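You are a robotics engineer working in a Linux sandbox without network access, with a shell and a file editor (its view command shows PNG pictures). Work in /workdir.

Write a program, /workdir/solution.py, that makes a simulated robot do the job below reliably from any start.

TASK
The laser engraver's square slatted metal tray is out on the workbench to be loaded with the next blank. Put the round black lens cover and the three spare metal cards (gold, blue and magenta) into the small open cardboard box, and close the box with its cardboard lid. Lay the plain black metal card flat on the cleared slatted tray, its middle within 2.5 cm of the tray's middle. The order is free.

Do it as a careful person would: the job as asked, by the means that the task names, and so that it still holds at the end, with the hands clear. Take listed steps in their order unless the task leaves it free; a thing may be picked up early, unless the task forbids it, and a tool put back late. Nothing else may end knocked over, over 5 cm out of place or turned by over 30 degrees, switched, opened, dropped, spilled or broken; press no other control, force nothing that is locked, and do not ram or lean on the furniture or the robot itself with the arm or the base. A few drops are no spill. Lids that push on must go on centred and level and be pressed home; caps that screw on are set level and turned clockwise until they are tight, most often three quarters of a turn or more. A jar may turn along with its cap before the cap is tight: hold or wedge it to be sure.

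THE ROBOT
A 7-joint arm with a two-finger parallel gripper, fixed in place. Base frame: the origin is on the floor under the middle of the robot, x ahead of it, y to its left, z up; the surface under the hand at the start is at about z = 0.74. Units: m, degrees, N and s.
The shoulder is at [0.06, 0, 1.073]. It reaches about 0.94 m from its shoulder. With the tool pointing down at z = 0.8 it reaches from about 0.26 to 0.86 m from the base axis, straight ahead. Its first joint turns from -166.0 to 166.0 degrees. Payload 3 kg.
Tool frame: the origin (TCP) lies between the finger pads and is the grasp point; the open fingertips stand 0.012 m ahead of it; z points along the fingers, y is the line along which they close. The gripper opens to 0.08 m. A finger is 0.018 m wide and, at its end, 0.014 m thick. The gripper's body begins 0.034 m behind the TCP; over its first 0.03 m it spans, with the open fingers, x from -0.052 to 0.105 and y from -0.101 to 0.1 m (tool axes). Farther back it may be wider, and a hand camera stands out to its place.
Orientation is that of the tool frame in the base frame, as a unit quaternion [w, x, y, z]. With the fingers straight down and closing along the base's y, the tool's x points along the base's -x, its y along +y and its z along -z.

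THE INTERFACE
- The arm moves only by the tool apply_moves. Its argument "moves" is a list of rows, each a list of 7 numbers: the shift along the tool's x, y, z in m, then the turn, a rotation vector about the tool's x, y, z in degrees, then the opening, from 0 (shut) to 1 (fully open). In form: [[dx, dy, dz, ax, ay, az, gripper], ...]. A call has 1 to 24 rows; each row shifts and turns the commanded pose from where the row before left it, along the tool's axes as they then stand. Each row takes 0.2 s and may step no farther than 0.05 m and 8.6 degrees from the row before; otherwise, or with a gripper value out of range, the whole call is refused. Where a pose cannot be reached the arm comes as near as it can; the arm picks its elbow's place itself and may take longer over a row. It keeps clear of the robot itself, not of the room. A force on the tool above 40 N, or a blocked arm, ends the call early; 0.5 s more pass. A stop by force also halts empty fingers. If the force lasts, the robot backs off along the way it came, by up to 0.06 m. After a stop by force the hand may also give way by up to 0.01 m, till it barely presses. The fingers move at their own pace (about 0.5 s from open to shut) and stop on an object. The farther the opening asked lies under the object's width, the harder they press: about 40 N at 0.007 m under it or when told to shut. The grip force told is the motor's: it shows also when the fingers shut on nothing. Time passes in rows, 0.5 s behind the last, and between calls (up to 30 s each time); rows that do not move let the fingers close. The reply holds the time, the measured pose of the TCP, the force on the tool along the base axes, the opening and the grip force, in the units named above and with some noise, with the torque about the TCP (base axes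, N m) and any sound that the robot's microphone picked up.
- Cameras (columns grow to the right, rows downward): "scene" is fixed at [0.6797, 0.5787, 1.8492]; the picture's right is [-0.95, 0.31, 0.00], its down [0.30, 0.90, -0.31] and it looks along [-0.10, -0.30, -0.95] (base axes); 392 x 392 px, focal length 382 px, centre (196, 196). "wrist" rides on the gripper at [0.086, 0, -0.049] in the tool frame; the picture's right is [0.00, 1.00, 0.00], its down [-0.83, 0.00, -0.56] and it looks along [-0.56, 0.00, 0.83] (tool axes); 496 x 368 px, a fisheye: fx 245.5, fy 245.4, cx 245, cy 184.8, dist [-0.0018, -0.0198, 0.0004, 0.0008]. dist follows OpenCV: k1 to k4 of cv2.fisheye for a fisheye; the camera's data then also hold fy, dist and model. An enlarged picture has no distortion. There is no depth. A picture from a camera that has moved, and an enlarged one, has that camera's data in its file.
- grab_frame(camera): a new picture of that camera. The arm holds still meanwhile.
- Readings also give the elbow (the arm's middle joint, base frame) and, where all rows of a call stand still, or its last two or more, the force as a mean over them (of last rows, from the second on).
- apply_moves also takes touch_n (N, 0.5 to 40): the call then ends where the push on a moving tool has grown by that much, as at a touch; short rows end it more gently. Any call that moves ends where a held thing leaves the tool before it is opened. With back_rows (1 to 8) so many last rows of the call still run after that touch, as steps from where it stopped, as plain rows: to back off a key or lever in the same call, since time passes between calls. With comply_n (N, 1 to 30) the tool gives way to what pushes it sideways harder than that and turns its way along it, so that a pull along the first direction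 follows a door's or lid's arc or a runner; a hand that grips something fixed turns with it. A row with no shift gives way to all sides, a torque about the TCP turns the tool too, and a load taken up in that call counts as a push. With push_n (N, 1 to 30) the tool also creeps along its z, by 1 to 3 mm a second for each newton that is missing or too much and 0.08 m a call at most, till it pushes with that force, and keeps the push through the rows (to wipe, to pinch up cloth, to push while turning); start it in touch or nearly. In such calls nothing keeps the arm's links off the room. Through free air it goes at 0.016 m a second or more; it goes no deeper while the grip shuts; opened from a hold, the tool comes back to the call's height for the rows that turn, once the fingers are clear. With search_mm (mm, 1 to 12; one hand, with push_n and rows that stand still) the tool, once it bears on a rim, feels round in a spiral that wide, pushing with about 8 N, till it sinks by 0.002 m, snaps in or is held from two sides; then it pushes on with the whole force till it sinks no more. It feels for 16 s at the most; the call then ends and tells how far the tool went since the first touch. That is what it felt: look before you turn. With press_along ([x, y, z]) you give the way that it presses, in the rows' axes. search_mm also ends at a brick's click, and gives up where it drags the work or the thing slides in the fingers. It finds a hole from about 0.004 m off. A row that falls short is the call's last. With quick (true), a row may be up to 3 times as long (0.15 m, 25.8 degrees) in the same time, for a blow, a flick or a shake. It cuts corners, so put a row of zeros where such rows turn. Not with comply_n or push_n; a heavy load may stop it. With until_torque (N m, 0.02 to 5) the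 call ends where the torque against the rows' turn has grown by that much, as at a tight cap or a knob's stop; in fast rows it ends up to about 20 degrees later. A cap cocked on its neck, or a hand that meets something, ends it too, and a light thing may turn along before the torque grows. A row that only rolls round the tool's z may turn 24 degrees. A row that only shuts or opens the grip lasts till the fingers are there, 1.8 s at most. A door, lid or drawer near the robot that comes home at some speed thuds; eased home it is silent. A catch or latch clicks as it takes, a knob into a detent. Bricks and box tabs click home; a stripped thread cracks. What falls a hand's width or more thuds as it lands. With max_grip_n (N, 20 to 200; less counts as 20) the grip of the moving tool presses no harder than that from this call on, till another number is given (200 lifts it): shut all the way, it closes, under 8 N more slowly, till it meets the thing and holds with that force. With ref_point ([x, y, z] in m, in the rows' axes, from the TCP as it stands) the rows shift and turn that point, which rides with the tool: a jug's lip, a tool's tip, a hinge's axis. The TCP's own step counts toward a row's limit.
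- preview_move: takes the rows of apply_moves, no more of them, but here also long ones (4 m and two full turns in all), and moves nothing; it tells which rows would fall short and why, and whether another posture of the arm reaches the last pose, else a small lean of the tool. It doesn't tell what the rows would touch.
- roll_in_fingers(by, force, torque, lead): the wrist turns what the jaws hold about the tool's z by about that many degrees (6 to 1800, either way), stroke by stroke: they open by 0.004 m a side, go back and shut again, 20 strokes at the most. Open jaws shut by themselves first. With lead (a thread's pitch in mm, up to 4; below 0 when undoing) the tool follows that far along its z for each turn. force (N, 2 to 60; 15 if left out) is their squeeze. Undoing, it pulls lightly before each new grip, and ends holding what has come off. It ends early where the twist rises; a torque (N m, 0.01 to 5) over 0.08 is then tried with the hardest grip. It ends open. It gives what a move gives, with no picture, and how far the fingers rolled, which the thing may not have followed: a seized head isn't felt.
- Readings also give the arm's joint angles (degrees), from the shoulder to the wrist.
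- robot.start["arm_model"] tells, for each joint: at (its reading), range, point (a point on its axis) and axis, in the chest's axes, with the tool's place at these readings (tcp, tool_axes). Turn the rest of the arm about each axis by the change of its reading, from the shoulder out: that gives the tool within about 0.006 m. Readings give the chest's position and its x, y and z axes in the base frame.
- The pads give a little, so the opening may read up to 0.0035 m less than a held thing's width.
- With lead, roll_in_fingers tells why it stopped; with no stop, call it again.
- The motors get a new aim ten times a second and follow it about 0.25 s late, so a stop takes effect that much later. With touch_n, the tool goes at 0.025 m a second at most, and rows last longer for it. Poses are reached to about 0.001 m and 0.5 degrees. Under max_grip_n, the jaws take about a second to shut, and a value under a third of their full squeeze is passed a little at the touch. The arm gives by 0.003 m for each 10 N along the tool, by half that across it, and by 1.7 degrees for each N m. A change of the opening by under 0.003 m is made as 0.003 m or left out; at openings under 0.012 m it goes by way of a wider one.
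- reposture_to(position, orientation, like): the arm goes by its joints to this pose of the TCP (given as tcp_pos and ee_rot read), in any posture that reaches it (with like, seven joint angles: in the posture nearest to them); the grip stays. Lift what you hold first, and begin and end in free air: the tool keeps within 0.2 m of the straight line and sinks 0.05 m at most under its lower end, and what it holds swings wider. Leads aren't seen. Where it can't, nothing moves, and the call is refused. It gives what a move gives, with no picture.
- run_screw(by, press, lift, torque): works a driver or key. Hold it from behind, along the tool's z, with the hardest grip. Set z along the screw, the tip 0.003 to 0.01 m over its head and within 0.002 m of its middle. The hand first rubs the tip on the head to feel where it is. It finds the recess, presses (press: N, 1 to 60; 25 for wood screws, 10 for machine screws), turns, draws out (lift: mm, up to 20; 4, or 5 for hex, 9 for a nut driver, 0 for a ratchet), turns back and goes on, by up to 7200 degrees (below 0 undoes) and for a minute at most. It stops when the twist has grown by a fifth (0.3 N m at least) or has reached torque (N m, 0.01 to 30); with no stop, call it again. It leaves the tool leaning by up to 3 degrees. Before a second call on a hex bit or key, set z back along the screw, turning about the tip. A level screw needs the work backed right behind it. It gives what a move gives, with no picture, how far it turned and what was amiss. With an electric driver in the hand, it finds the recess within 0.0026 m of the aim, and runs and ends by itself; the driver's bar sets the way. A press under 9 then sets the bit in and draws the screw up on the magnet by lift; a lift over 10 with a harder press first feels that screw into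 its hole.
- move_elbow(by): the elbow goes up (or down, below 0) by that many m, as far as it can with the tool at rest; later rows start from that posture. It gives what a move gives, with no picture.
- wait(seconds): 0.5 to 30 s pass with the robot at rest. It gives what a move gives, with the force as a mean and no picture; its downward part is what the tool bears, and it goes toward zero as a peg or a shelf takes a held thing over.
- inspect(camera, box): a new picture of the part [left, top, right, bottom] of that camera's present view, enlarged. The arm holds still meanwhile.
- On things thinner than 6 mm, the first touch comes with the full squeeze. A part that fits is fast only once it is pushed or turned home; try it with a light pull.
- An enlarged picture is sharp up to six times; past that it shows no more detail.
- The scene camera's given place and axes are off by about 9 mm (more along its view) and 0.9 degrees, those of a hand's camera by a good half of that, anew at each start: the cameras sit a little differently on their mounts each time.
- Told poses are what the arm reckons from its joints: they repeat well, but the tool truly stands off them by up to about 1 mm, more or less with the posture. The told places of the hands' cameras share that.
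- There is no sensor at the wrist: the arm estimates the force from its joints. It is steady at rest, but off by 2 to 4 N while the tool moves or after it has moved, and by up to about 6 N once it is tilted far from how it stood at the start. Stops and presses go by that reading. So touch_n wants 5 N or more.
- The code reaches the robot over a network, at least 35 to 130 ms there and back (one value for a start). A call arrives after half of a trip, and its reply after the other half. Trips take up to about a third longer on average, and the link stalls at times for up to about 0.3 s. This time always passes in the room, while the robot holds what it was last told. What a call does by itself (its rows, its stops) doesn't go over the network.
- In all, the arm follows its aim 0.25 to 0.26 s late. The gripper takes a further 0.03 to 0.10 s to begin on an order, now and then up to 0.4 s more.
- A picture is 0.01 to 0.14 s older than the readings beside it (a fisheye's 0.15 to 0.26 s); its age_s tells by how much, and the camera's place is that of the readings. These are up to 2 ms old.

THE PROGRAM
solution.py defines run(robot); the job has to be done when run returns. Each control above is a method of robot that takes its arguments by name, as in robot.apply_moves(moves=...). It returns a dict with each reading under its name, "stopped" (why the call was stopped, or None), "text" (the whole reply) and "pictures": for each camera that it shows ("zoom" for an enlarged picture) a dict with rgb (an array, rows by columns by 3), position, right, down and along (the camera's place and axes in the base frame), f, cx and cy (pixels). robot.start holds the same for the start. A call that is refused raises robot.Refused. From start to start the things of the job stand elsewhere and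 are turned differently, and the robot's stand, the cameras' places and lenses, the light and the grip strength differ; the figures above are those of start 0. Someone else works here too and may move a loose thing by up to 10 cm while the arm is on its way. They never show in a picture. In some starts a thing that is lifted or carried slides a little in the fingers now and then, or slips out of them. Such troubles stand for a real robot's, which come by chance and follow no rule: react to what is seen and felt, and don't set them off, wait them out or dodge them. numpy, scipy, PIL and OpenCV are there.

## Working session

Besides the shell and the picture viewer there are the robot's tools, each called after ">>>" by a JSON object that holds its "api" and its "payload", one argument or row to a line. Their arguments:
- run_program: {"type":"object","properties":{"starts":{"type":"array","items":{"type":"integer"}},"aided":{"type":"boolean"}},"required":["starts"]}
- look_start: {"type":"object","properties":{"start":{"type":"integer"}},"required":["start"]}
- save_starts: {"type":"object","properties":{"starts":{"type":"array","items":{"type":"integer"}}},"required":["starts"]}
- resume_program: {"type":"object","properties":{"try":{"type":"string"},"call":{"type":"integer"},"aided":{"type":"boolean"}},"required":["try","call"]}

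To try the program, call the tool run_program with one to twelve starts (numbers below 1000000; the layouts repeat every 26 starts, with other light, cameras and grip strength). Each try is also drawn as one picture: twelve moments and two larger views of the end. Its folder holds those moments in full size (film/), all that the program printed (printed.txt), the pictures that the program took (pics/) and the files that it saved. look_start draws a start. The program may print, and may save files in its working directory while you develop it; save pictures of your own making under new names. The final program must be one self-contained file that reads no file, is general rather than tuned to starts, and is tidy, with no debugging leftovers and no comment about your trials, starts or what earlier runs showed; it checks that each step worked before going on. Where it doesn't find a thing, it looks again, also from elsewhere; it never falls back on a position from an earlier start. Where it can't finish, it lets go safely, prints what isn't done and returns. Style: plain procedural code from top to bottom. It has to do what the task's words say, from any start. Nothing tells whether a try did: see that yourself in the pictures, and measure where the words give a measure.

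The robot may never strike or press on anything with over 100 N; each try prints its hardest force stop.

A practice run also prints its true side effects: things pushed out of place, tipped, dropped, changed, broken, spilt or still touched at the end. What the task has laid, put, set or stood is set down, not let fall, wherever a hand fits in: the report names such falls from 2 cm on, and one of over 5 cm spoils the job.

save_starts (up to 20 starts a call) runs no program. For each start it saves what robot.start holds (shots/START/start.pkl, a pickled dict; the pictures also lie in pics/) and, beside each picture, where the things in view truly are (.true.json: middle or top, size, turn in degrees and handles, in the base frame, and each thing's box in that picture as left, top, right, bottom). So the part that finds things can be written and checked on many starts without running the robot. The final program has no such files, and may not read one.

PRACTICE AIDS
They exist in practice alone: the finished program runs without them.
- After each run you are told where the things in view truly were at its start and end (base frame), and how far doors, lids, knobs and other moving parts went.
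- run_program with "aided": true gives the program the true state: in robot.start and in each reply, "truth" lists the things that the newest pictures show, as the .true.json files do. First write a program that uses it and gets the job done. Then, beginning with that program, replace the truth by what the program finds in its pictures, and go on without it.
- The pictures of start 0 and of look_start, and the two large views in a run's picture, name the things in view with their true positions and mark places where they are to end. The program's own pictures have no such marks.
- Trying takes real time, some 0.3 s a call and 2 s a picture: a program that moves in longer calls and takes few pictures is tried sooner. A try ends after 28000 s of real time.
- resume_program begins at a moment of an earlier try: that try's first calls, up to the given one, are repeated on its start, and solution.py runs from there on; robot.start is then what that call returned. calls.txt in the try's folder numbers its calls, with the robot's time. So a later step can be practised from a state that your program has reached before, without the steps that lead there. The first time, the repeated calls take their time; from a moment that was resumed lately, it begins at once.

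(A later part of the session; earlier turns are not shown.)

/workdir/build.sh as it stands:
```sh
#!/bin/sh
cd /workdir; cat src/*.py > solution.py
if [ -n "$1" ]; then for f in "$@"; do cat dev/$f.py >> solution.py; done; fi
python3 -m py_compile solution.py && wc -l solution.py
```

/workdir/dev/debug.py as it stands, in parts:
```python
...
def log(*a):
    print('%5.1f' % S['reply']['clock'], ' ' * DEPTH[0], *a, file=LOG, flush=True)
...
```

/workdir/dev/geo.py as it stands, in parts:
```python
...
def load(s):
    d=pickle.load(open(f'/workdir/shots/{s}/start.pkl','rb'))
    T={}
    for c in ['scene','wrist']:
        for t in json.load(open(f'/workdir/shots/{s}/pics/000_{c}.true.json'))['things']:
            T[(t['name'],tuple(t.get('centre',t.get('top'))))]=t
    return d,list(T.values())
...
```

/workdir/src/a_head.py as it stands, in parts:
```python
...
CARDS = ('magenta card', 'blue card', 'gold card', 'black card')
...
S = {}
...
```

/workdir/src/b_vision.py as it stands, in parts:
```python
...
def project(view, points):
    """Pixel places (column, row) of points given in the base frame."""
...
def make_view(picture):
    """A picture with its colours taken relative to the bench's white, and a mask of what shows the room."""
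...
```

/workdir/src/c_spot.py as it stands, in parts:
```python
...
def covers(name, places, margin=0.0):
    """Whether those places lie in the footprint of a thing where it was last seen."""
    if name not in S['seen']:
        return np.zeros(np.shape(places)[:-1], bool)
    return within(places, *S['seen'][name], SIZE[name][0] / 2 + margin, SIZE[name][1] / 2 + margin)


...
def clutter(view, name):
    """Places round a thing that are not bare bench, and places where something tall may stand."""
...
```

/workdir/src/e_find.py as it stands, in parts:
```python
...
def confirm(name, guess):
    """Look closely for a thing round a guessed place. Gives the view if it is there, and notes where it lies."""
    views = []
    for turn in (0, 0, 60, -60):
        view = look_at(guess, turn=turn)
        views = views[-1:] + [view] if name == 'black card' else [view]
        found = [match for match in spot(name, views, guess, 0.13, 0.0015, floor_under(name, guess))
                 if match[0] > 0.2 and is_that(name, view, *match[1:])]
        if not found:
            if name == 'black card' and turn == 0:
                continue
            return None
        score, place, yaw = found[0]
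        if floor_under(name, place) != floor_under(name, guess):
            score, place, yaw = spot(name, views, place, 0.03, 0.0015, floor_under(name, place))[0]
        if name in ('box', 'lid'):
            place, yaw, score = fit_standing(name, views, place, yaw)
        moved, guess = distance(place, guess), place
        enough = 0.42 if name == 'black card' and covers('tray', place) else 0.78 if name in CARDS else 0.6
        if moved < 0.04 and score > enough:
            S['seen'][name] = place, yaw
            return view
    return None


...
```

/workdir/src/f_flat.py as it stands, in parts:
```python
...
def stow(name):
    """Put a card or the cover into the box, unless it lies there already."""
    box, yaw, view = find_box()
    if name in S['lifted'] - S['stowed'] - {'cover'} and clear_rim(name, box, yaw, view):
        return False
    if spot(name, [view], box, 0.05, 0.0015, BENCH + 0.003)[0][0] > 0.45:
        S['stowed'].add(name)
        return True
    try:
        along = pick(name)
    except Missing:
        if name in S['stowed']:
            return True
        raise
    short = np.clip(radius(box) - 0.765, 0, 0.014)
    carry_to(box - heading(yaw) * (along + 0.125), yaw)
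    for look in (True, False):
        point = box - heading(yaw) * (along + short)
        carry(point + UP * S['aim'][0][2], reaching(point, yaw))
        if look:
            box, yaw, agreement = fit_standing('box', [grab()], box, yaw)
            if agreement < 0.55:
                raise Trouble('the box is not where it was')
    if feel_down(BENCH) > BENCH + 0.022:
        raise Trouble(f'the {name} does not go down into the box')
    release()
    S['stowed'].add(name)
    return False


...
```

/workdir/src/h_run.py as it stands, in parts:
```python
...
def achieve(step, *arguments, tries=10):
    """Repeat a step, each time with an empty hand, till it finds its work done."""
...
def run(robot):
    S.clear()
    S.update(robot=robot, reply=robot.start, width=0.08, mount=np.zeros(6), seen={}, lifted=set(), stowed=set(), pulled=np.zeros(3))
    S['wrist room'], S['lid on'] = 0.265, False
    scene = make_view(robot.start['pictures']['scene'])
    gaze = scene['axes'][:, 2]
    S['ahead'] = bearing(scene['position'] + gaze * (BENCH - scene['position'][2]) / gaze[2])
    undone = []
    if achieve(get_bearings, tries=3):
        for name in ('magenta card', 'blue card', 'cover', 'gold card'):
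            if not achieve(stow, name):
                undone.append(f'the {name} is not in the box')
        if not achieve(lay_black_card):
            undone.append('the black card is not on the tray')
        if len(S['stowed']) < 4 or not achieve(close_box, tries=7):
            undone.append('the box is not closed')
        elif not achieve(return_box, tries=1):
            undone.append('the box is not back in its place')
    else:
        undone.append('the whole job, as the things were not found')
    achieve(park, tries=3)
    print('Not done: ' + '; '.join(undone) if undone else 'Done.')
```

```bash
cd /workdir && python3 - <<'EOF'
import pickle,glob,numpy as np,cv2
exec(''.join(open(f).read() for f in sorted(glob.glob('/workdir/src/*.py'))))
sh=pickle.load(open('runs/031_start3/shots.pkl','rb'))
s=min(sh,key=lambda s:abs(s['clock']-217.7)); S.update(mount=s['mount'],edge=s['edge'],seen=s['seen']); print(s['seen']['tray'])
v=make_view(s['cam']); busy,tall=clutter(v,'cover')
im=s['cam']['rgb'].copy()
for p in project(v,tall).astype(int): cv2.circle(im,tuple(p),0,(255,0,0))
cv2.imwrite('/tmp/a.png',im[...,::-1])
EOF
```

```text
(array([0.36081117, 0.50187437, 0.        ]), 50.0)
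```

View /tmp/a.png

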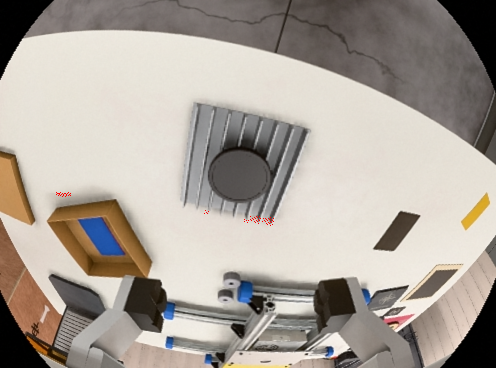

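```bash
cd /workdir && python3 - <<'EOF'
import sys,re
sys.path.insert(0,'dev'); from ed import sub
sub('h_run.py',"""    if achieve(get_bearings, tries=3):
""","""    if achieve(get_bearings, tries=3):
        achieve(find, 'tray', tries=2)
""")
EOF
./build.sh debug
```

```text
1081 solution.py
```

>>> {"api": "run_program", "payload": {
  "starts": [18,24,25,5,14,12,0,7,16,21,10,4],
  "aided": true
}}

```text
start 18: the program ran to its end; ended at 381 s after 259 calls; force stops 0; side effects: none; picture: runs/032_start18/film.png
truly, at the start (base frame, m): black lens cover middle [0.304, 0.516, 0.759], turned -45.0 degrees; small mailing box middle [0.641, 0.561, 0.757], turned 114.0 degrees; metal card middle [0.234, 0.757, 0.74], turned 19.0 degrees; metal card middle [0.545, 0.407, 0.74], turned -44.0 degrees; metal card middle [0.419, 0.456, 0.74], turned -151.0 degrees; mailing box lid middle [0.67, 0.245, 0.748], turned -128.0 degrees; metal card middle [0.066, 0.654, 0.74], turned -45.0 degrees; slatted laser bed top [0.304, 0.516, 0.755], turned -44.0 degrees
truly, at the end (base frame, m): small mailing box middle [0.622, 0.553, 0.757], turned 113.0 degrees; mailing box lid middle [0.621, 0.553, 0.771], turned -67.0 degrees; metal card middle [0.302, 0.514, 0.755], turned -45.0 degrees; slatted laser bed top [0.304, 0.517, 0.755], turned -44.0 degrees; slatted aluminium tray middle [0.304, 0.517, 0.747], turned -45.0 degrees
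truly, parts that move: amber laser shield slides from 0 (shut) to 165 (open) mm: 165 at the start, 165 to 165 on the way, 165 at the end; laser stop button slides from 0 (shut) to 5 (open) mm: 0 at the start, 0 to 0 on the way, 0 at the end; material dial turns from -50 (shut) to 50 (open) degrees: -50 at the start, -50 to -50 on the way, -50 at the end
Trying again: it found no way there; nothing moved
Done.

start 24: the program ran to its end; ended at 344 s after 223 calls; force stops 0; side effects: none; picture: runs/032_start24/film.png
truly, at the start (base frame, m): black lens cover middle [0.339, 0.552, 0.759], turned -45.0 degrees; small mailing box middle [0.624, 0.533, 0.757], turned 33.0 degrees; metal card middle [0.113, 0.865, 0.74], turned -107.0 degrees; metal card middle [0.457, 0.395, 0.74], turned -179.0 degrees; metal card middle [0.502, 0.318, 0.74], turned -45.0 degrees; mailing box lid middle [0.675, 0.275, 0.748], turned -77.0 degrees; metal card middle [0.258, 0.641, 0.74], turned -45.0 degrees; slatted laser bed top [0.339, 0.552, 0.755], turned -44.0 degrees
truly, at the end (base frame, m): small mailing box middle [0.632, 0.53, 0.757], turned 32.0 degrees; mailing box lid middle [0.632, 0.529, 0.771], turned -58.0 degrees; metal card middle [0.338, 0.547, 0.755], turned -46.0 degrees; slatted laser bed top [0.339, 0.552, 0.755], turned -44.0 degrees; slatted aluminium tray middle [0.339, 0.552, 0.747], turned -45.0 degrees
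truly, parts that move: amber laser shield slides from 0 (shut) to 165 (open) mm: 165 at the start, 165 to 165 on the way, 165 at the end; material dial turns from -50 (shut) to 50 (open) degrees: -50 at the start, -50 to -50 on the way, -50 at the end
Done.

start 25: the program ran to its end; ended at 337 s after 231 calls; force stops 0; side effects: none; picture: runs/032_start25/film.png
truly, at the start (base frame, m): black lens cover middle [0.339, 0.552, 0.759], turned -45.0 degrees; small mailing box middle [0.639, 0.525, 0.757], turned 133.0 degrees; metal card middle [0.329, 0.728, 0.74], turned 174.0 degrees; metal card middle [0.419, 0.361, 0.74], turned -52.0 degrees; metal card middle [0.467, 0.446, 0.74], turned -149.0 degrees; mailing box lid middle [0.624, 0.211, 0.748], turned 124.0 degrees; metal card middle [0.168, 0.587, 0.74], turned -45.0 degrees; slatted laser bed top [0.339, 0.552, 0.755], turned -44.0 degrees; slatted aluminium tray middle [0.339, 0.552, 0.747], turned -45.0 degrees; grey spacer middle [0.462, 0.722, 0.748], turned -45.0 degrees
truly, at the end (base frame, m): small mailing box middle [0.643, 0.523, 0.757], turned 133.0 degrees; mailing box lid middle [0.643, 0.523, 0.771], turned 133.0 degrees; metal card middle [0.338, 0.55, 0.755], turned -46.0 degrees; slatted laser bed top [0.34, 0.552, 0.755], turned -44.0 degrees; slatted aluminium tray middle [0.34, 0.552, 0.747], turned -45.0 degrees
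truly, parts that move: amber laser shield slides from 0 (shut) to 165 (open) mm: 165 at the start, 165 to 165 on the way, 165 at the end; material dial turns from -50 (shut) to 50 (open) degrees: -50 at the start, -50 to -50 on the way, -50 at the end; laser stop button slides from 0 (shut) to 5 (open) mm: 0 at the start, 0 to 0 on the way, 0 at the end
Done.

start 5: the program ran to its end; ended at 397 s after 265 calls; force stops 0; side effects: none; picture: runs/032_start5/film.png
truly, at the start (base frame, m): black lens cover middle [0.63, 0.15, 0.759], turned -90.0 degrees; small mailing box middle [0.809, -0.109, 0.757], turned 137.0 degrees; metal card middle [0.721, 0.557, 0.74], turned 33.0 degrees; metal card middle [0.556, 0.008, 0.74], turned -68.0 degrees; metal card middle [0.602, -0.102, 0.74], turned -163.0 degrees; mailing box lid middle [0.595, -0.242, 0.748], turned -96.0 degrees; metal card middle [0.543, 0.344, 0.74], turned -90.0 degrees; slatted laser bed top [0.63, 0.15, 0.755], turned -89.0 degrees; slatted aluminium tray middle [0.63, 0.15, 0.747], turned -90.0 degrees
truly, at the end (base frame, m): small mailing box middle [0.808, -0.106, 0.757], turned 138.0 degrees; mailing box lid middle [0.808, -0.106, 0.771], turned -43.0 degrees; metal card middle [0.625, 0.146, 0.755], turned -90.0 degrees; slatted laser bed top [0.63, 0.15, 0.755], turned -89.0 degrees; slatted aluminium tray middle [0.63, 0.15, 0.747], turned -90.0 degrees
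truly, parts that move: amber laser shield slides from 0 (shut) to 165 (open) mm: 165 at the start, 165 to 165 on the way, 165 at the end
Done.

start 14: the program ran to its end; ended at 402 s after 263 calls; force stops 1, the hardest at 40 N; side effects: none; picture: runs/032_start14/film.png
truly, at the start (base frame, m): black lens cover middle [0.339, 0.552, 0.759], turned -45.0 degrees; small mailing box middle [0.63, 0.557, 0.757], turned 24.0 degrees; metal card middle [0.038, 0.851, 0.74], turned 101.0 degrees; metal card middle [0.468, 0.413, 0.74], turned 42.0 degrees; metal card middle [0.54, 0.28, 0.74], turned 121.0 degrees; mailing box lid middle [0.715, 0.279, 0.748], turned -49.0 degrees; metal card middle [0.203, 0.704, 0.74], turned -45.0 degrees; slatted laser bed top [0.339, 0.552, 0.755], turned -44.0 degrees; slatted aluminium tray middle [0.339, 0.552, 0.747], turned -45.0 degrees
truly, at the end (base frame, m): small mailing box middle [0.628, 0.556, 0.757], turned 24.0 degrees; mailing box lid middle [0.628, 0.557, 0.771], turned 24.0 degrees; metal card middle [0.336, 0.546, 0.755], turned -46.0 degrees; slatted laser bed top [0.339, 0.552, 0.755], turned -44.0 degrees; slatted aluminium tray middle [0.339, 0.552, 0.747], turned -45.0 degrees
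truly, parts that move: amber laser shield slides from 0 (shut) to 165 (open) mm: 165 at the start, 165 to 165 on the way, 165 at the end; laser stop button slides from 0 (shut) to 5 (open) mm: 0 at the start, 0 to 0 on the way, 0 at the end; material dial turns from -50 (shut) to 50 (open) degrees: -50 at the start, -50 to -50 on the way, -50 at the end
Done.

start 12: the program ran to its end; ended at 333 s after 234 calls; force stops 0; side effects: none; picture: runs/032_start12/film.png
truly, at the start (base frame, m): black lens cover middle [0.63, 0.15, 0.759], turned -90.0 degrees; small mailing box middle [0.866, -0.083, 0.757], turned 83.0 degrees; metal card middle [0.552, 0.633, 0.74], turned 119.0 degrees; metal card middle [0.708, 0.029, 0.74], turned 122.0 degrees; metal card middle [0.59, -0.266, 0.74], turned -73.0 degrees; mailing box lid middle [0.633, -0.123, 0.748], turned 89.0 degrees; metal card middle [0.676, 0.349, 0.74], turned -90.0 degrees; slatted laser bed top [0.63, 0.15, 0.755], turned -89.0 degrees; slatted aluminium tray middle [0.63, 0.15, 0.747], turned -90.0 degrees
truly, at the end (base frame, m): small mailing box middle [0.854, -0.087, 0.757], turned 83.0 degrees; mailing box lid middle [0.855, -0.087, 0.771], turned 83.0 degrees; metal card middle [0.627, 0.15, 0.755], turned -90.0 degrees; slatted laser bed top [0.63, 0.15, 0.755], turned -89.0 degrees; slatted aluminium tray middle [0.63, 0.15, 0.747], turned -90.0 degrees
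truly, parts that move: amber laser shield slides from 0 (shut) to 165 (open) mm: 165 at the start, 165 to 165 on the way, 165 at the end; material dial turns from -50 (shut) to 50 (open) degrees: -50 at the start, -50 to -50 on the way, -50 at the end; laser stop button slides from 0 (shut) to 5 (open) mm: 0 at the start, 0 to 0 on the way, 0 at the end
Done.

start 0: the program ran to its end; ended at 343 s after 232 calls; force stops 0; side effects: none; picture: runs/032_start0/film.png
truly, at the start (base frame, m): black lens cover middle [0.53, 0.25, 0.759], turned -90.0 degrees; small mailing box middle [0.808, 0.074, 0.757], turned -166.0 degrees; metal card middle [0.452, 0.706, 0.74], turned 173.0 degrees; metal card middle [0.569, 0.099, 0.74], turned -66.0 degrees; metal card middle [0.447, -0.142, 0.74], turned 75.0 degrees; mailing box lid middle [0.596, -0.115, 0.748], turned -64.0 degrees; metal card middle [0.565, 0.522, 0.74], turned -90.0 degrees; slatted laser bed top [0.53, 0.25, 0.755], turned -89.0 degrees; slatted aluminium tray middle [0.53, 0.25, 0.747], turned -90.0 degrees
truly, at the end (base frame, m): small mailing box middle [0.812, 0.072, 0.757], turned -166.0 degrees; mailing box lid middle [0.813, 0.071, 0.771], turned -76.0 degrees; metal card middle [0.526, 0.248, 0.755], turned -90.0 degrees; slatted laser bed top [0.531, 0.25, 0.755], turned -89.0 degrees; slatted aluminium tray middle [0.531, 0.25, 0.747], turned -90.0 degrees; grey spacer middle [0.738, 0.284, 0.748], turned -90.0 degrees
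truly, parts that move: amber laser shield slides from 0 (shut) to 165 (open) mm: 165 at the start, 165 to 165 on the way, 165 at the end; laser stop button slides from 0 (shut) to 5 (open) mm: 0 at the start, 0 to 0 on the way, 0 at the end; material dial turns from -50 (shut) to 50 (open) degrees: -50 at the start, -50 to -50 on the way, -50 at the end
Done.

start 7: the program ran to its end; ended at 375 s after 251 calls; force stops 0; side effects: none; picture: runs/032_start7/film.png
truly, at the start (base frame, m): black lens cover middle [0.587, -0.304, 0.759], turned -135.0 degrees; small mailing box middle [0.576, -0.579, 0.757], turned -67.0 degrees; metal card middle [0.929, -0.017, 0.74], turned 112.0 degrees; metal card middle [0.426, -0.412, 0.74], turned -167.0 degrees; metal card middle [0.252, -0.614, 0.74], turned 170.0 degrees; mailing box lid middle [0.385, -0.704, 0.748], turned -113.0 degrees; metal card middle [0.807, -0.19, 0.74], turned -135.0 degrees; slatted laser bed top [0.587, -0.304, 0.755], turned -134.0 degrees; slatted aluminium tray middle [0.587, -0.304, 0.747], turned -135.0 degrees
truly, at the end (base frame, m): small mailing box middle [0.582, -0.575, 0.757], turned -67.0 degrees; mailing box lid middle [0.583, -0.575, 0.771], turned -67.0 degrees; metal card middle [0.586, -0.301, 0.755], turned -134.0 degrees; slatted laser bed top [0.587, -0.305, 0.755], turned -134.0 degrees; slatted aluminium tray middle [0.587, -0.305, 0.747], turned -135.0 degrees
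truly, parts that move: amber laser shield slides from 0 (shut) to 165 (open) mm: 165 at the start, 165 to 165 on the way, 165 at the end; laser stop button slides from 0 (shut) to 5 (open) mm: 0 at the start, 0 to 0 on the way, 0 at the end
Done.

start 16: the program ran to its end; ended at 531 s after 357 calls; force stops 0; side effects: none; picture: runs/032_start16/film.png
truly, at the start (base frame, m): black lens cover middle [0.375, 0.587, 0.759], turned -45.0 degrees; small mailing box middle [0.679, 0.58, 0.757], turned -68.0 degrees; metal card middle [0.131, 0.706, 0.74], turned 25.0 degrees; metal card middle [0.475, 0.385, 0.74], turned 121.0 degrees; metal card middle [0.569, 0.335, 0.74], turned -40.0 degrees; mailing box lid middle [0.742, 0.389, 0.748], turned -45.0 degrees; metal card middle [0.295, 0.83, 0.74], turned -45.0 degrees; slatted laser bed top [0.375, 0.587, 0.755], turned -44.0 degrees
truly, at the end (base frame, m): small mailing box middle [0.673, 0.585, 0.757], turned -68.0 degrees; mailing box lid middle [0.674, 0.586, 0.771], turned 22.0 degrees; metal card middle [0.373, 0.587, 0.755], turned -46.0 degrees; slatted laser bed top [0.372, 0.59, 0.755], turned -44.0 degrees; slatted aluminium tray middle [0.372, 0.59, 0.747], turned -45.0 degrees
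truly, parts that move: amber laser shield slides from 0 (shut) to 165 (open) mm: 165 at the start, 165 to 165 on the way, 165 at the end
Trying again: the arm stopped in row 16: the held thing left the tool; the commanded pose is now the measured one
Trying again: the arm stopped in row 6: the held thing left the tool; the commanded pose is now the measured one
Done.

start 21: the program ran to its end; ended at 346 s after 236 calls; force stops 0; side effects: none; picture: runs/032_start21/film.png
truly, at the start (base frame, m): black lens cover middle [0.339, 0.339, 0.759], turned -45.0 degrees; small mailing box middle [0.646, 0.346, 0.757], turned 157.0 degrees; metal card middle [0.152, 0.716, 0.74], turned 169.0 degrees; metal card middle [0.439, 0.192, 0.74], turned -16.0 degrees; metal card middle [0.502, 0.106, 0.74], turned -45.0 degrees; mailing box lid middle [0.629, 0.055, 0.748], turned -163.0 degrees; metal card middle [0.157, 0.382, 0.74], turned -45.0 degrees; slatted laser bed top [0.339, 0.339, 0.755], turned -44.0 degrees; slatted aluminium tray middle [0.339, 0.339, 0.747], turned -45.0 degrees; grey spacer middle [0.462, 0.51, 0.748], turned -45.0 degrees; grey spacer middle [0.504, 0.552, 0.748], turned -45.0 degrees; engraved slate coaster middle [0.233, 0.819, 0.743], turned -34.0 degrees; bubble wrap sleeve middle [0.235, 0.823, 0.74], its own corners [[0.143, 0.81, 0.74], [0.242, 0.73, 0.74], [0.327, 0.837, 0.74], [0.228, 0.917, 0.74]], 100% lying open
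truly, at the end (base frame, m): small mailing box middle [0.643, 0.35, 0.757], turned 156.0 degrees; mailing box lid middle [0.643, 0.35, 0.771], turned 156.0 degrees; metal card middle [0.335, 0.335, 0.755], turned -46.0 degrees; slatted laser bed top [0.339, 0.339, 0.755], turned -44.0 degrees; slatted aluminium tray middle [0.339, 0.339, 0.747], turned -45.0 degrees; grey spacer middle [0.462, 0.51, 0.748], turned -45.0 degrees; grey spacer middle [0.504, 0.552, 0.748], turned -45.0 degrees
truly, parts that move: amber laser shield slides from 0 (shut) to 165 (open) mm: 165 at the start, 165 to 165 on the way, 165 at the end; laser stop button slides from 0 (shut) to 5 (open) mm: 0 at the start, 0 to 0 on the way, 0 at the end; material dial turns from -50 (shut) to 50 (open) degrees: -50 at the start, -50 to -50 on the way, -50 at the end
Done.

start 10: the program ran to its end; ended at 424 s after 281 calls; force stops 1, the hardest at 40 N; side effects: none; picture: runs/032_start10/film.png
truly, at the start (base frame, m): black lens cover middle [0.339, 0.481, 0.759], turned -45.0 degrees; small mailing box middle [0.636, 0.469, 0.757], turned 110.0 degrees; metal card middle [0.246, 0.625, 0.74], turned 102.0 degrees; metal card middle [0.53, 0.26, 0.74], turned 105.0 degrees; metal card middle [0.578, 0.141, 0.74], turned 165.0 degrees; mailing box lid middle [0.729, 0.24, 0.748], turned -21.0 degrees; metal card middle [0.0, 0.717, 0.74], turned -45.0 degrees; slatted laser bed top [0.339, 0.481, 0.755], turned -44.0 degrees; slatted aluminium tray middle [0.339, 0.481, 0.747], turned -45.0 degrees
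truly, at the end (base frame, m): small mailing box middle [0.632, 0.47, 0.757], turned 110.0 degrees; mailing box lid middle [0.632, 0.471, 0.771], turned 20.0 degrees; metal card middle [0.337, 0.48, 0.755], turned -44.0 degrees; slatted laser bed top [0.339, 0.481, 0.755], turned -44.0 degrees; slatted aluminium tray middle [0.339, 0.481, 0.747], turned -45.0 degrees
truly, parts that move: amber laser shield slides from 0 (shut) to 165 (open) mm: 165 at the start, 165 to 165 on the way, 165 at the end; laser stop button slides from 0 (shut) to 5 (open) mm: 0 at the start, 0 to 0 on the way, 0 at the end
Trying again: the arm stopped in row 4: the held thing left the tool; the commanded pose is now the measured one
Trying again: the arm stopped in row 3: the held thing left the tool; the commanded pose is now the measured one
Done.

start 4: the program ran to its end; ended at 359 s after 252 calls; force stops 0; side effects: none; picture: runs/032_start4/film.png
truly, at the start (base frame, m): black lens cover middle [0.63, 0.15, 0.759], turned -90.0 degrees; small mailing box middle [0.849, -0.058, 0.757], turned 167.0 degrees; metal card middle [0.74, 0.465, 0.74], turned -167.0 degrees; metal card middle [0.62, 0.033, 0.74], turned -102.0 degrees; metal card middle [0.652, -0.134, 0.74], turned -95.0 degrees; mailing box lid middle [0.71, -0.28, 0.748], turned -33.0 degrees; metal card middle [0.594, 0.369, 0.74], turned -90.0 degrees; slatted laser bed top [0.63, 0.15, 0.755], turned -89.0 degrees; slatted aluminium tray middle [0.63, 0.15, 0.747], turned -90.0 degrees
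truly, at the end (base frame, m): small mailing box middle [0.852, -0.064, 0.757], turned 167.0 degrees; mailing box lid middle [0.852, -0.064, 0.771], turned -13.0 degrees; metal card middle [0.626, 0.144, 0.755], turned -90.0 degrees; slatted laser bed top [0.63, 0.149, 0.755], turned -89.0 degrees; slatted aluminium tray middle [0.63, 0.149, 0.747], turned -90.0 degrees
truly, parts that move: amber laser shield slides from 0 (shut) to 165 (open) mm: 165 at the start, 165 to 165 on the way, 165 at the end; laser stop button slides from 0 (shut) to 5 (open) mm: 0 at the start, 0 to 0 on the way, 0 at the end; material dial turns from -50 (shut) to 50 (open) degrees: -50 at the start, -50 to -50 on the way, -50 at the end
Done.
```

```bash
cd /workdir && python3 dev/sum.py 032 | sed 's/|held.*|rel/|rel/'; cp solution.py sol_032_debug.py; awk '/close_box/{f=1} f' runs/032_start18/log.txt | grep -v "ERR\|spot" | cut -c1-170 | head -24; echo; grep "STOP\|pick \[\|drag \[\|SHORT\|FAILED\|rim.*True" runs/032_start16/log.txt | sed 's/the commanded pose is now the measured one//' | cut -c1-110; grep -h "SHORT\|FAILED\|survey" runs/032_*/log.txt | cut -c1-150 | grep -v " 0.0 " | head -20
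```

```text
0 c-1 sk21 |rel f9 l-0 z777 y-1 t5 |draw f1 l-1 z771 y0 t0 H ['-0.0006'] shoves 1 drags 2 misses 0
4 c-1 sk43 |rel f11 l-1 z776 y0 t6 |draw f1 l0 z771 y0 t0 H ['0.0005'] shoves 1 drags 2 misses 1
5 c1 sk-10 |rel f10 l-0 z776 y-1 t5 |draw f0 l0 z771 y-1 t0 H ['-0.0008'] shoves 5 drags 1 misses 0
7 c1 sk-26 |rel f9 l-1 z777 y0 t5 |draw f1 l-1 z771 y0 t0 H ['-0.0003'] shoves 1 drags 3 misses 0
10 c1 sk-26 |rel f8 l0 z777 y0 t5 |draw f1 l-0 z771 y0 t0 H ['-0.0008'] shoves 3 drags 2 misses 0
12 c-1 sk29 |rel f9 l0 z776 y0 t5 |draw f1 l-1 z771 y0 t0 H ['0.0003'] shoves 2 drags 1 misses 0
14 c1 sk-25 |rel f10 l-0 z777 y1 t5 |draw f1 l-0 z771 y0 t0 H ['0.0003'] shoves 2 drags 2 misses 1
16 c1 sk-23 |rel f12 l-0 z776 y1 t6 |draw f3 l-1 z777 y0 t5 |draw f1 l-0 z771 y0 t0 H ['0.0078', '0.0006'] shoves 5 drags 4 misses 0
18 c1 sk-27 c1 sk-27 |rel f9 l1 z777 y1 t5 |draw f1 l1 z771 y0 t0 H ['-0.0001'] shoves 4 drags 1 misses 0
21 c1 sk-5 |rel f10 l-0 z776 y1 t5 |draw f0 l-1 z771 y0 t0 H ['-0.0002'] shoves 2 drags 1 misses 0
24 c-1 sk46 |rel f10 l-1 z776 y-1 t5 |draw f0 l-1 z771 y0 t0 H ['-0.0003'] shoves 1 drags 1 misses 0
25 c-1 sk32 |rel f9 l-0 z776 y-1 t5 |draw f1 l1 z771 y0 t0 H ['-0.0004'] shoves 2 drags 1 misses 0
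237.1  close_box []
239.7   fit_standing [box [V] (622,552,0) 22] -> [(628,553,0) 23.24 0.9931]
242.4   fit_standing [lid [V] (669,241,0) 52] -> [(670,243,0) 51.62 1]
245.1   bench_edge [[V] R (529,103,0) 0.02] -> [44.71 0.45]
245.1   bench_edge [[V V] [134.7] (811,101,0) 0.17] -> [134.7 -0.36]
245.1   plan_lid [(670,243,0) 51.62 (628,553,0) 23.24 3] -> [70.62 1 -23.99 113.2]
245.1   plan_lid [(670,243,0) 51.62 (628,553,0) 23.24 0] -> [73.62 1 -23.99 113.2]
245.1   plan_push [(670,243,0) 51.62 73.62 1 (636,277,0) (-704,711,0)] -> [141.6 (525,318,0) 22]
245.1   shove [(726,198,0) 141.6 0.745 (594,298,0) 22]
253.1    feel_down [0.745] -> 0.7461
266.1   fit_standing [lid [V] (522,307,0) 74] -> [(523,308,0) 73.57 1]
266.1   plan_lid [(523,308,0) 73.57 (628,553,0) 23.24 3] -> [91.57 1 -23.99 113.2]
266.1   plan_lid [(523,308,0) 73.57 (628,553,0) 23.24 0] -> [93.57 1 -23.99 113.2]
266.1   plan_push [(523,308,0) 73.57 93.57 1 (634,280,0) (-704,711,0)] -> [253.6 (512,212,0) 20]
266.1   shove [(543,377,0) 253.6 0.745 (508,283,0) 20]
274.3    feel_down [0.745] -> 0.7456
284.8   fit_standing [lid [V] (521,212,0) 4] -> [(523,211,0) 3.715 0.9859]
284.8   plan_lid [(523,211,0) 3.715 (628,553,0) 23.24 3] -> [93.71 1 -26.99 113.2]
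284.8   plan_lid [(523,211,0) 3.715 (628,553,0) 23.24 0] -> [93.71 1 -26.99 113.2]
284.8   plan_push [(523,211,0) 3.715 93.71 1 (634,280,0) (-704,711,0)] -> [273.7 (524,199,0) 0]
284.8   shove [(519,283,0) 273.7 0.745 (519,271,0) 0]
293.8    feel_down [0.745] -> 0.7454
301.5   fit_standing [lid [V] (521,199,0) 4] -> [(524,200,0) 3.574 1]
301.5   plan_lid [(524,200,0) 3.574 (628,553,0) 23.24 3] -> [93.57 1 -26.99 113.2]

 47.4   pick [magenta card]
 82.1   pick [blue card]
117.1   pick [cover]
152.2   pick [gold card]
156.0    drag [(131,706,0) 0.741 (30,-3,0)]
188.1   STOP stopped in row 16: the held thing left the tool;  (456,485,794)
193.4   pick [gold card]
195.9    drag [(433,502,0) 0.741 (12,-28,0)]
242.8   pick [black card]
249.9    drag [(291,814,0) 0.741 (-27,-96,0)]
296.9   STOP stopped in row 6: the held thing left the tool;  (372,584,776)
304.5   pick [black card]
340.6   drag [(743,390,0) 0.756 (-117,-81,0)]
```

```bash
cd /workdir && awk '$1>301' runs/032_start18/log.txt | grep -v "ERR\|spot" | cut -c1-170 | head -16; echo; awk '$1>195 && $1<335' runs/032_start16/log.txt | grep -v "ERR\|box" | cut -c1-130
```

```text
301.5   fit_standing [lid [V] (521,199,0) 4] -> [(524,200,0) 3.574 1]
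301.5   plan_lid [(524,200,0) 3.574 (628,553,0) 23.24 3] -> [93.57 1 -26.99 113.2]
301.5   TRUE before pinch_lid [([0.628, 0.555, 0.757], 113.0, 0), ([0.524, 0.201, 0.748], -86.0, 0)]
301.5   pinch_lid [(524,200,0) 93.57 1 -26.99]
301.5   pinch_lid RAISED Refused('it found no way there; nothing moved')
301.5  close_box RAISED Refused('it found no way there; nothing moved')
301.5  free_hand []
301.5  close_box []
304.6   fit_standing [box [V] (622,553,0) 22] -> [(628,553,0) 23.21 1]
307.5   fit_standing [lid [V] (521,200,0) 4] -> [(524,200,0) 3.533 1]
310.2   bench_edge [[V] R (479,156,0) 0.02] -> [44.71 0.45]
310.2   bench_edge [[V V] [134.7] (665,57,0) 0.17] -> [134.7 -0.361]
310.2   plan_lid [(524,200,0) 3.533 (628,553,0) 23.21 3] -> [93.53 1 -26.97 113.2]
310.2   TRUE before pinch_lid [([0.628, 0.555, 0.757], 113.0, 0), ([0.524, 0.201, 0.748], -86.0, 0)]
310.2   pinch_lid [(524,200,0) 93.53 1 -26.97]
325.4    grip 0.0153 19.9

195.9    spot gold card [0.9545 (433,502,0) 58] 0.09
195.9    plan_grasp [gold card (433,502,0) 58 V] -> [(12,-28,0) (445,474,0) 58]
195.9    drag [(433,502,0) 0.741 (12,-28,0)]
203.5     feel_down [0.737] -> 0.741
211.1    spot gold card [0.9562 (443,480,0) 58] 0.05
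211.1    plan_grasp [gold card (443,480,0) 58 V] -> [(0,0,0) (443,480,0) 58]
219.1    feel_down [0.736] -> 0.7403
222.7    grip 0.0532 15.8
233.8   feel_down [0.74] -> 0.7542
237.5  free_hand []
237.5  stow [gold card]
240.1   spot gold card [0.5501 (620,558,0) 22] 0.00
240.1  free_hand []
240.1  lay_black_card []
242.8   spot tray [0.8259 (371,584,0) 44] 0.16
242.8   pick [black card]
245.2    spot black card [0.4489 (312,834,0) 130] 0.10
246.8    spot black card [0.4537 (303,837,0) 50] 0.10
249.9    spot black card [0.8614 (296,831,0) 44] 0.08
249.9    plan_grasp [black card (296,831,0) 44 V] -> [(-27,-96,0) (269,735,0) 44]
249.9    drag [(291,814,0) 0.741 (-27,-96,0)]
259.6     feel_down [0.737] -> 0.7434
273.5    spot black card [0.4692 (269,717,0) 140] 0.00
275.2    spot black card [0.4701 (269,717,0) 140] 0.00
278.3    spot black card [0.8894 (270,739,0) 44] 0.01
278.3    plan_grasp [black card (270,739,0) 44 V] -> [(0,0,0) (270,739,0) 44]
288.1    feel_down [0.736] -> 0.7403
292.0    grip 0.0532 15.6
296.9   STOP stopped in row 6: the held thing left the tool; the commanded pose is now the measured one (372,584,776)
296.9  lay_black_card RAISED Trouble('the arm stopped in row 6: the held thing left the tool; the commanded pose is now the measur
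296.9  free_hand []
300.3  lay_black_card []
302.8   spot tray [0.8017 (371,586,0) 44] 0.19
304.5   spot black card [0.4245 (358,598,0) 50] 0.00
304.5   pick [black card]
306.2    spot black card [0.6127 (358,598,0) 50] 0.00
306.2    plan_grasp [black card (358,598,0) 50 V] -> [(0,0,0) (358,598,0) 50]
314.0    feel_down [0.751] -> 0.7553
317.6    grip 0.0532 14.9
324.6   feel_down [0.75] -> 0.755
328.1  free_hand []
328.1  lay_black_card []
330.5   spot tray [0.8141 (371,587,0) 44] 0.26
332.2   spot black card [0.6936 (373,585,0) 44] 0.00
332.2  free_hand []
```

```bash
cd /workdir && python3 - <<'EOF'
import glob,re,collections,numpy as np
R=collections.defaultdict(list)
for d in sorted(glob.glob('runs/028_*')+glob.glob('runs/032_*')+glob.glob('runs/031_*')):
    L=open(d+'/log.txt').read().split('\n'); last={}
    for i,l in enumerate(L):
        m=re.search(r'spot (.*?) \[([\d.e-]+) ',l)
        if m: last[m[1]]=float(m[2])
        m=re.search(r'ERR (.*?) \((-?\d+),(-?\d+)\) (\S+)',l)
        if m: R[m[1]].append((np.hypot(int(m[2]),int(m[3])),last.get(m[1]),d[5:],l.split()[0],float(m[4])))
for n,r in R.items():
    e=np.array([x[0] for x in r]); s=np.array([x[1] for x in r])
    print(n,len(r),'err med %.1f max %.1f'%(np.median(e),e.max()),'score min %.2f p10 %.2f'%(s.min(),np.percentile(s,10)),[(round(x[0]),x[1],x[2],x[3]) for x in sorted(r)[::-1][:4] if x[0]>4.5])
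import subprocess
for n in ('magenta card','blue card','cover','gold card'):
    v=[]
    for d in sorted(glob.glob('runs/028_*')+glob.glob('runs/032_*')):
        L=open(d+'/log.txt').read().split('\n')
        for i,l in enumerate(L[:-1]):
            m=re.match(r'\s*[\d.]+   spot %s \[([\d.e-]+) '%n,l)
            if m: v.append((round(float(m[1]),2),'pick' in L[i+1]))
    print(n,'in:',sorted(x for x,p in v if not p)[:8],'out:',sorted(x for x,p in v if p)[-5:])
EOF
```

```text
box 309 err med 1.4 max 3.0 score min 0.68 p10 0.69 []
magenta card 42 err med 1.0 max 3.2 score min 0.94 p10 0.95 []
blue card 45 err med 1.4 max 4.1 score min 0.94 p10 0.95 []
cover 40 err med 2.0 max 4.5 score min 0.71 p10 0.73 []
gold card 64 err med 1.4 max 3.0 score min 0.82 p10 0.93 []
tray 63 err med 4.5 max 10.0 score min 0.63 p10 0.73 [(10, 0.6415, '028_start9', '312.1'), (9, 0.771, '028_start3', '226.5'), (8, 0.6286, '028_start9', '412.9'), (8, 0.6389, '028_start9', '284.9')]
black card 61 err med 2.0 max 5.4 score min 0.42 p10 0.59 [(5, 0.8358, '028_start9', '323.6'), (5, 0.8286, '028_start9', '336.0')]
lid 77 err med 1.0 max 3.2 score min 0.88 p10 0.94 []
magenta card in: [0.91, 0.91, 0.92, 0.93, 0.94, 0.94, 0.94, 0.94] out: [0.0, 0.0, 0.0, 0.0, 0.0]
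blue card in: [0.91, 0.92, 0.92, 0.93, 0.93, 0.93, 0.93, 0.94] out: [0.0, 0.0, 0.0, 0.0, 0.0]
cover in: [0.79, 0.79, 0.79, 0.79, 0.8, 0.8, 0.8, 0.81] out: [0.01, 0.01, 0.01, 0.01, 0.02]
gold card in: [0.51, 0.53, 0.55, 0.62, 0.62, 0.63, 0.63, 0.64] out: [0.07, 0.07, 0.09, 0.1, 0.14]
```

```bash
cd /workdir && python3 - <<'EOF'
import sys,re
sys.path.insert(0,'dev'); from ed import sub
sub('f_flat.py',"BENCH + 0.003)[0][0] > 0.45:","BENCH + 0.003)[0][0] > 0.35:")
sub('e_find.py',"""        enough = 0.42 if name == 'black card' and covers('tray', place) else 0.78 if name in CARDS else 0.6
        if moved < 0.04 and score > enough:
""","""        enough = 0.78 if name in CARDS else 0.52 if name == 'tray' else 0.6
        if moved < 0.04 and score > (0.42 if name == 'black card' and covers('tray', place) else enough):
""")
EOF
./build.sh debug
```

```text
1081 solution.py
```

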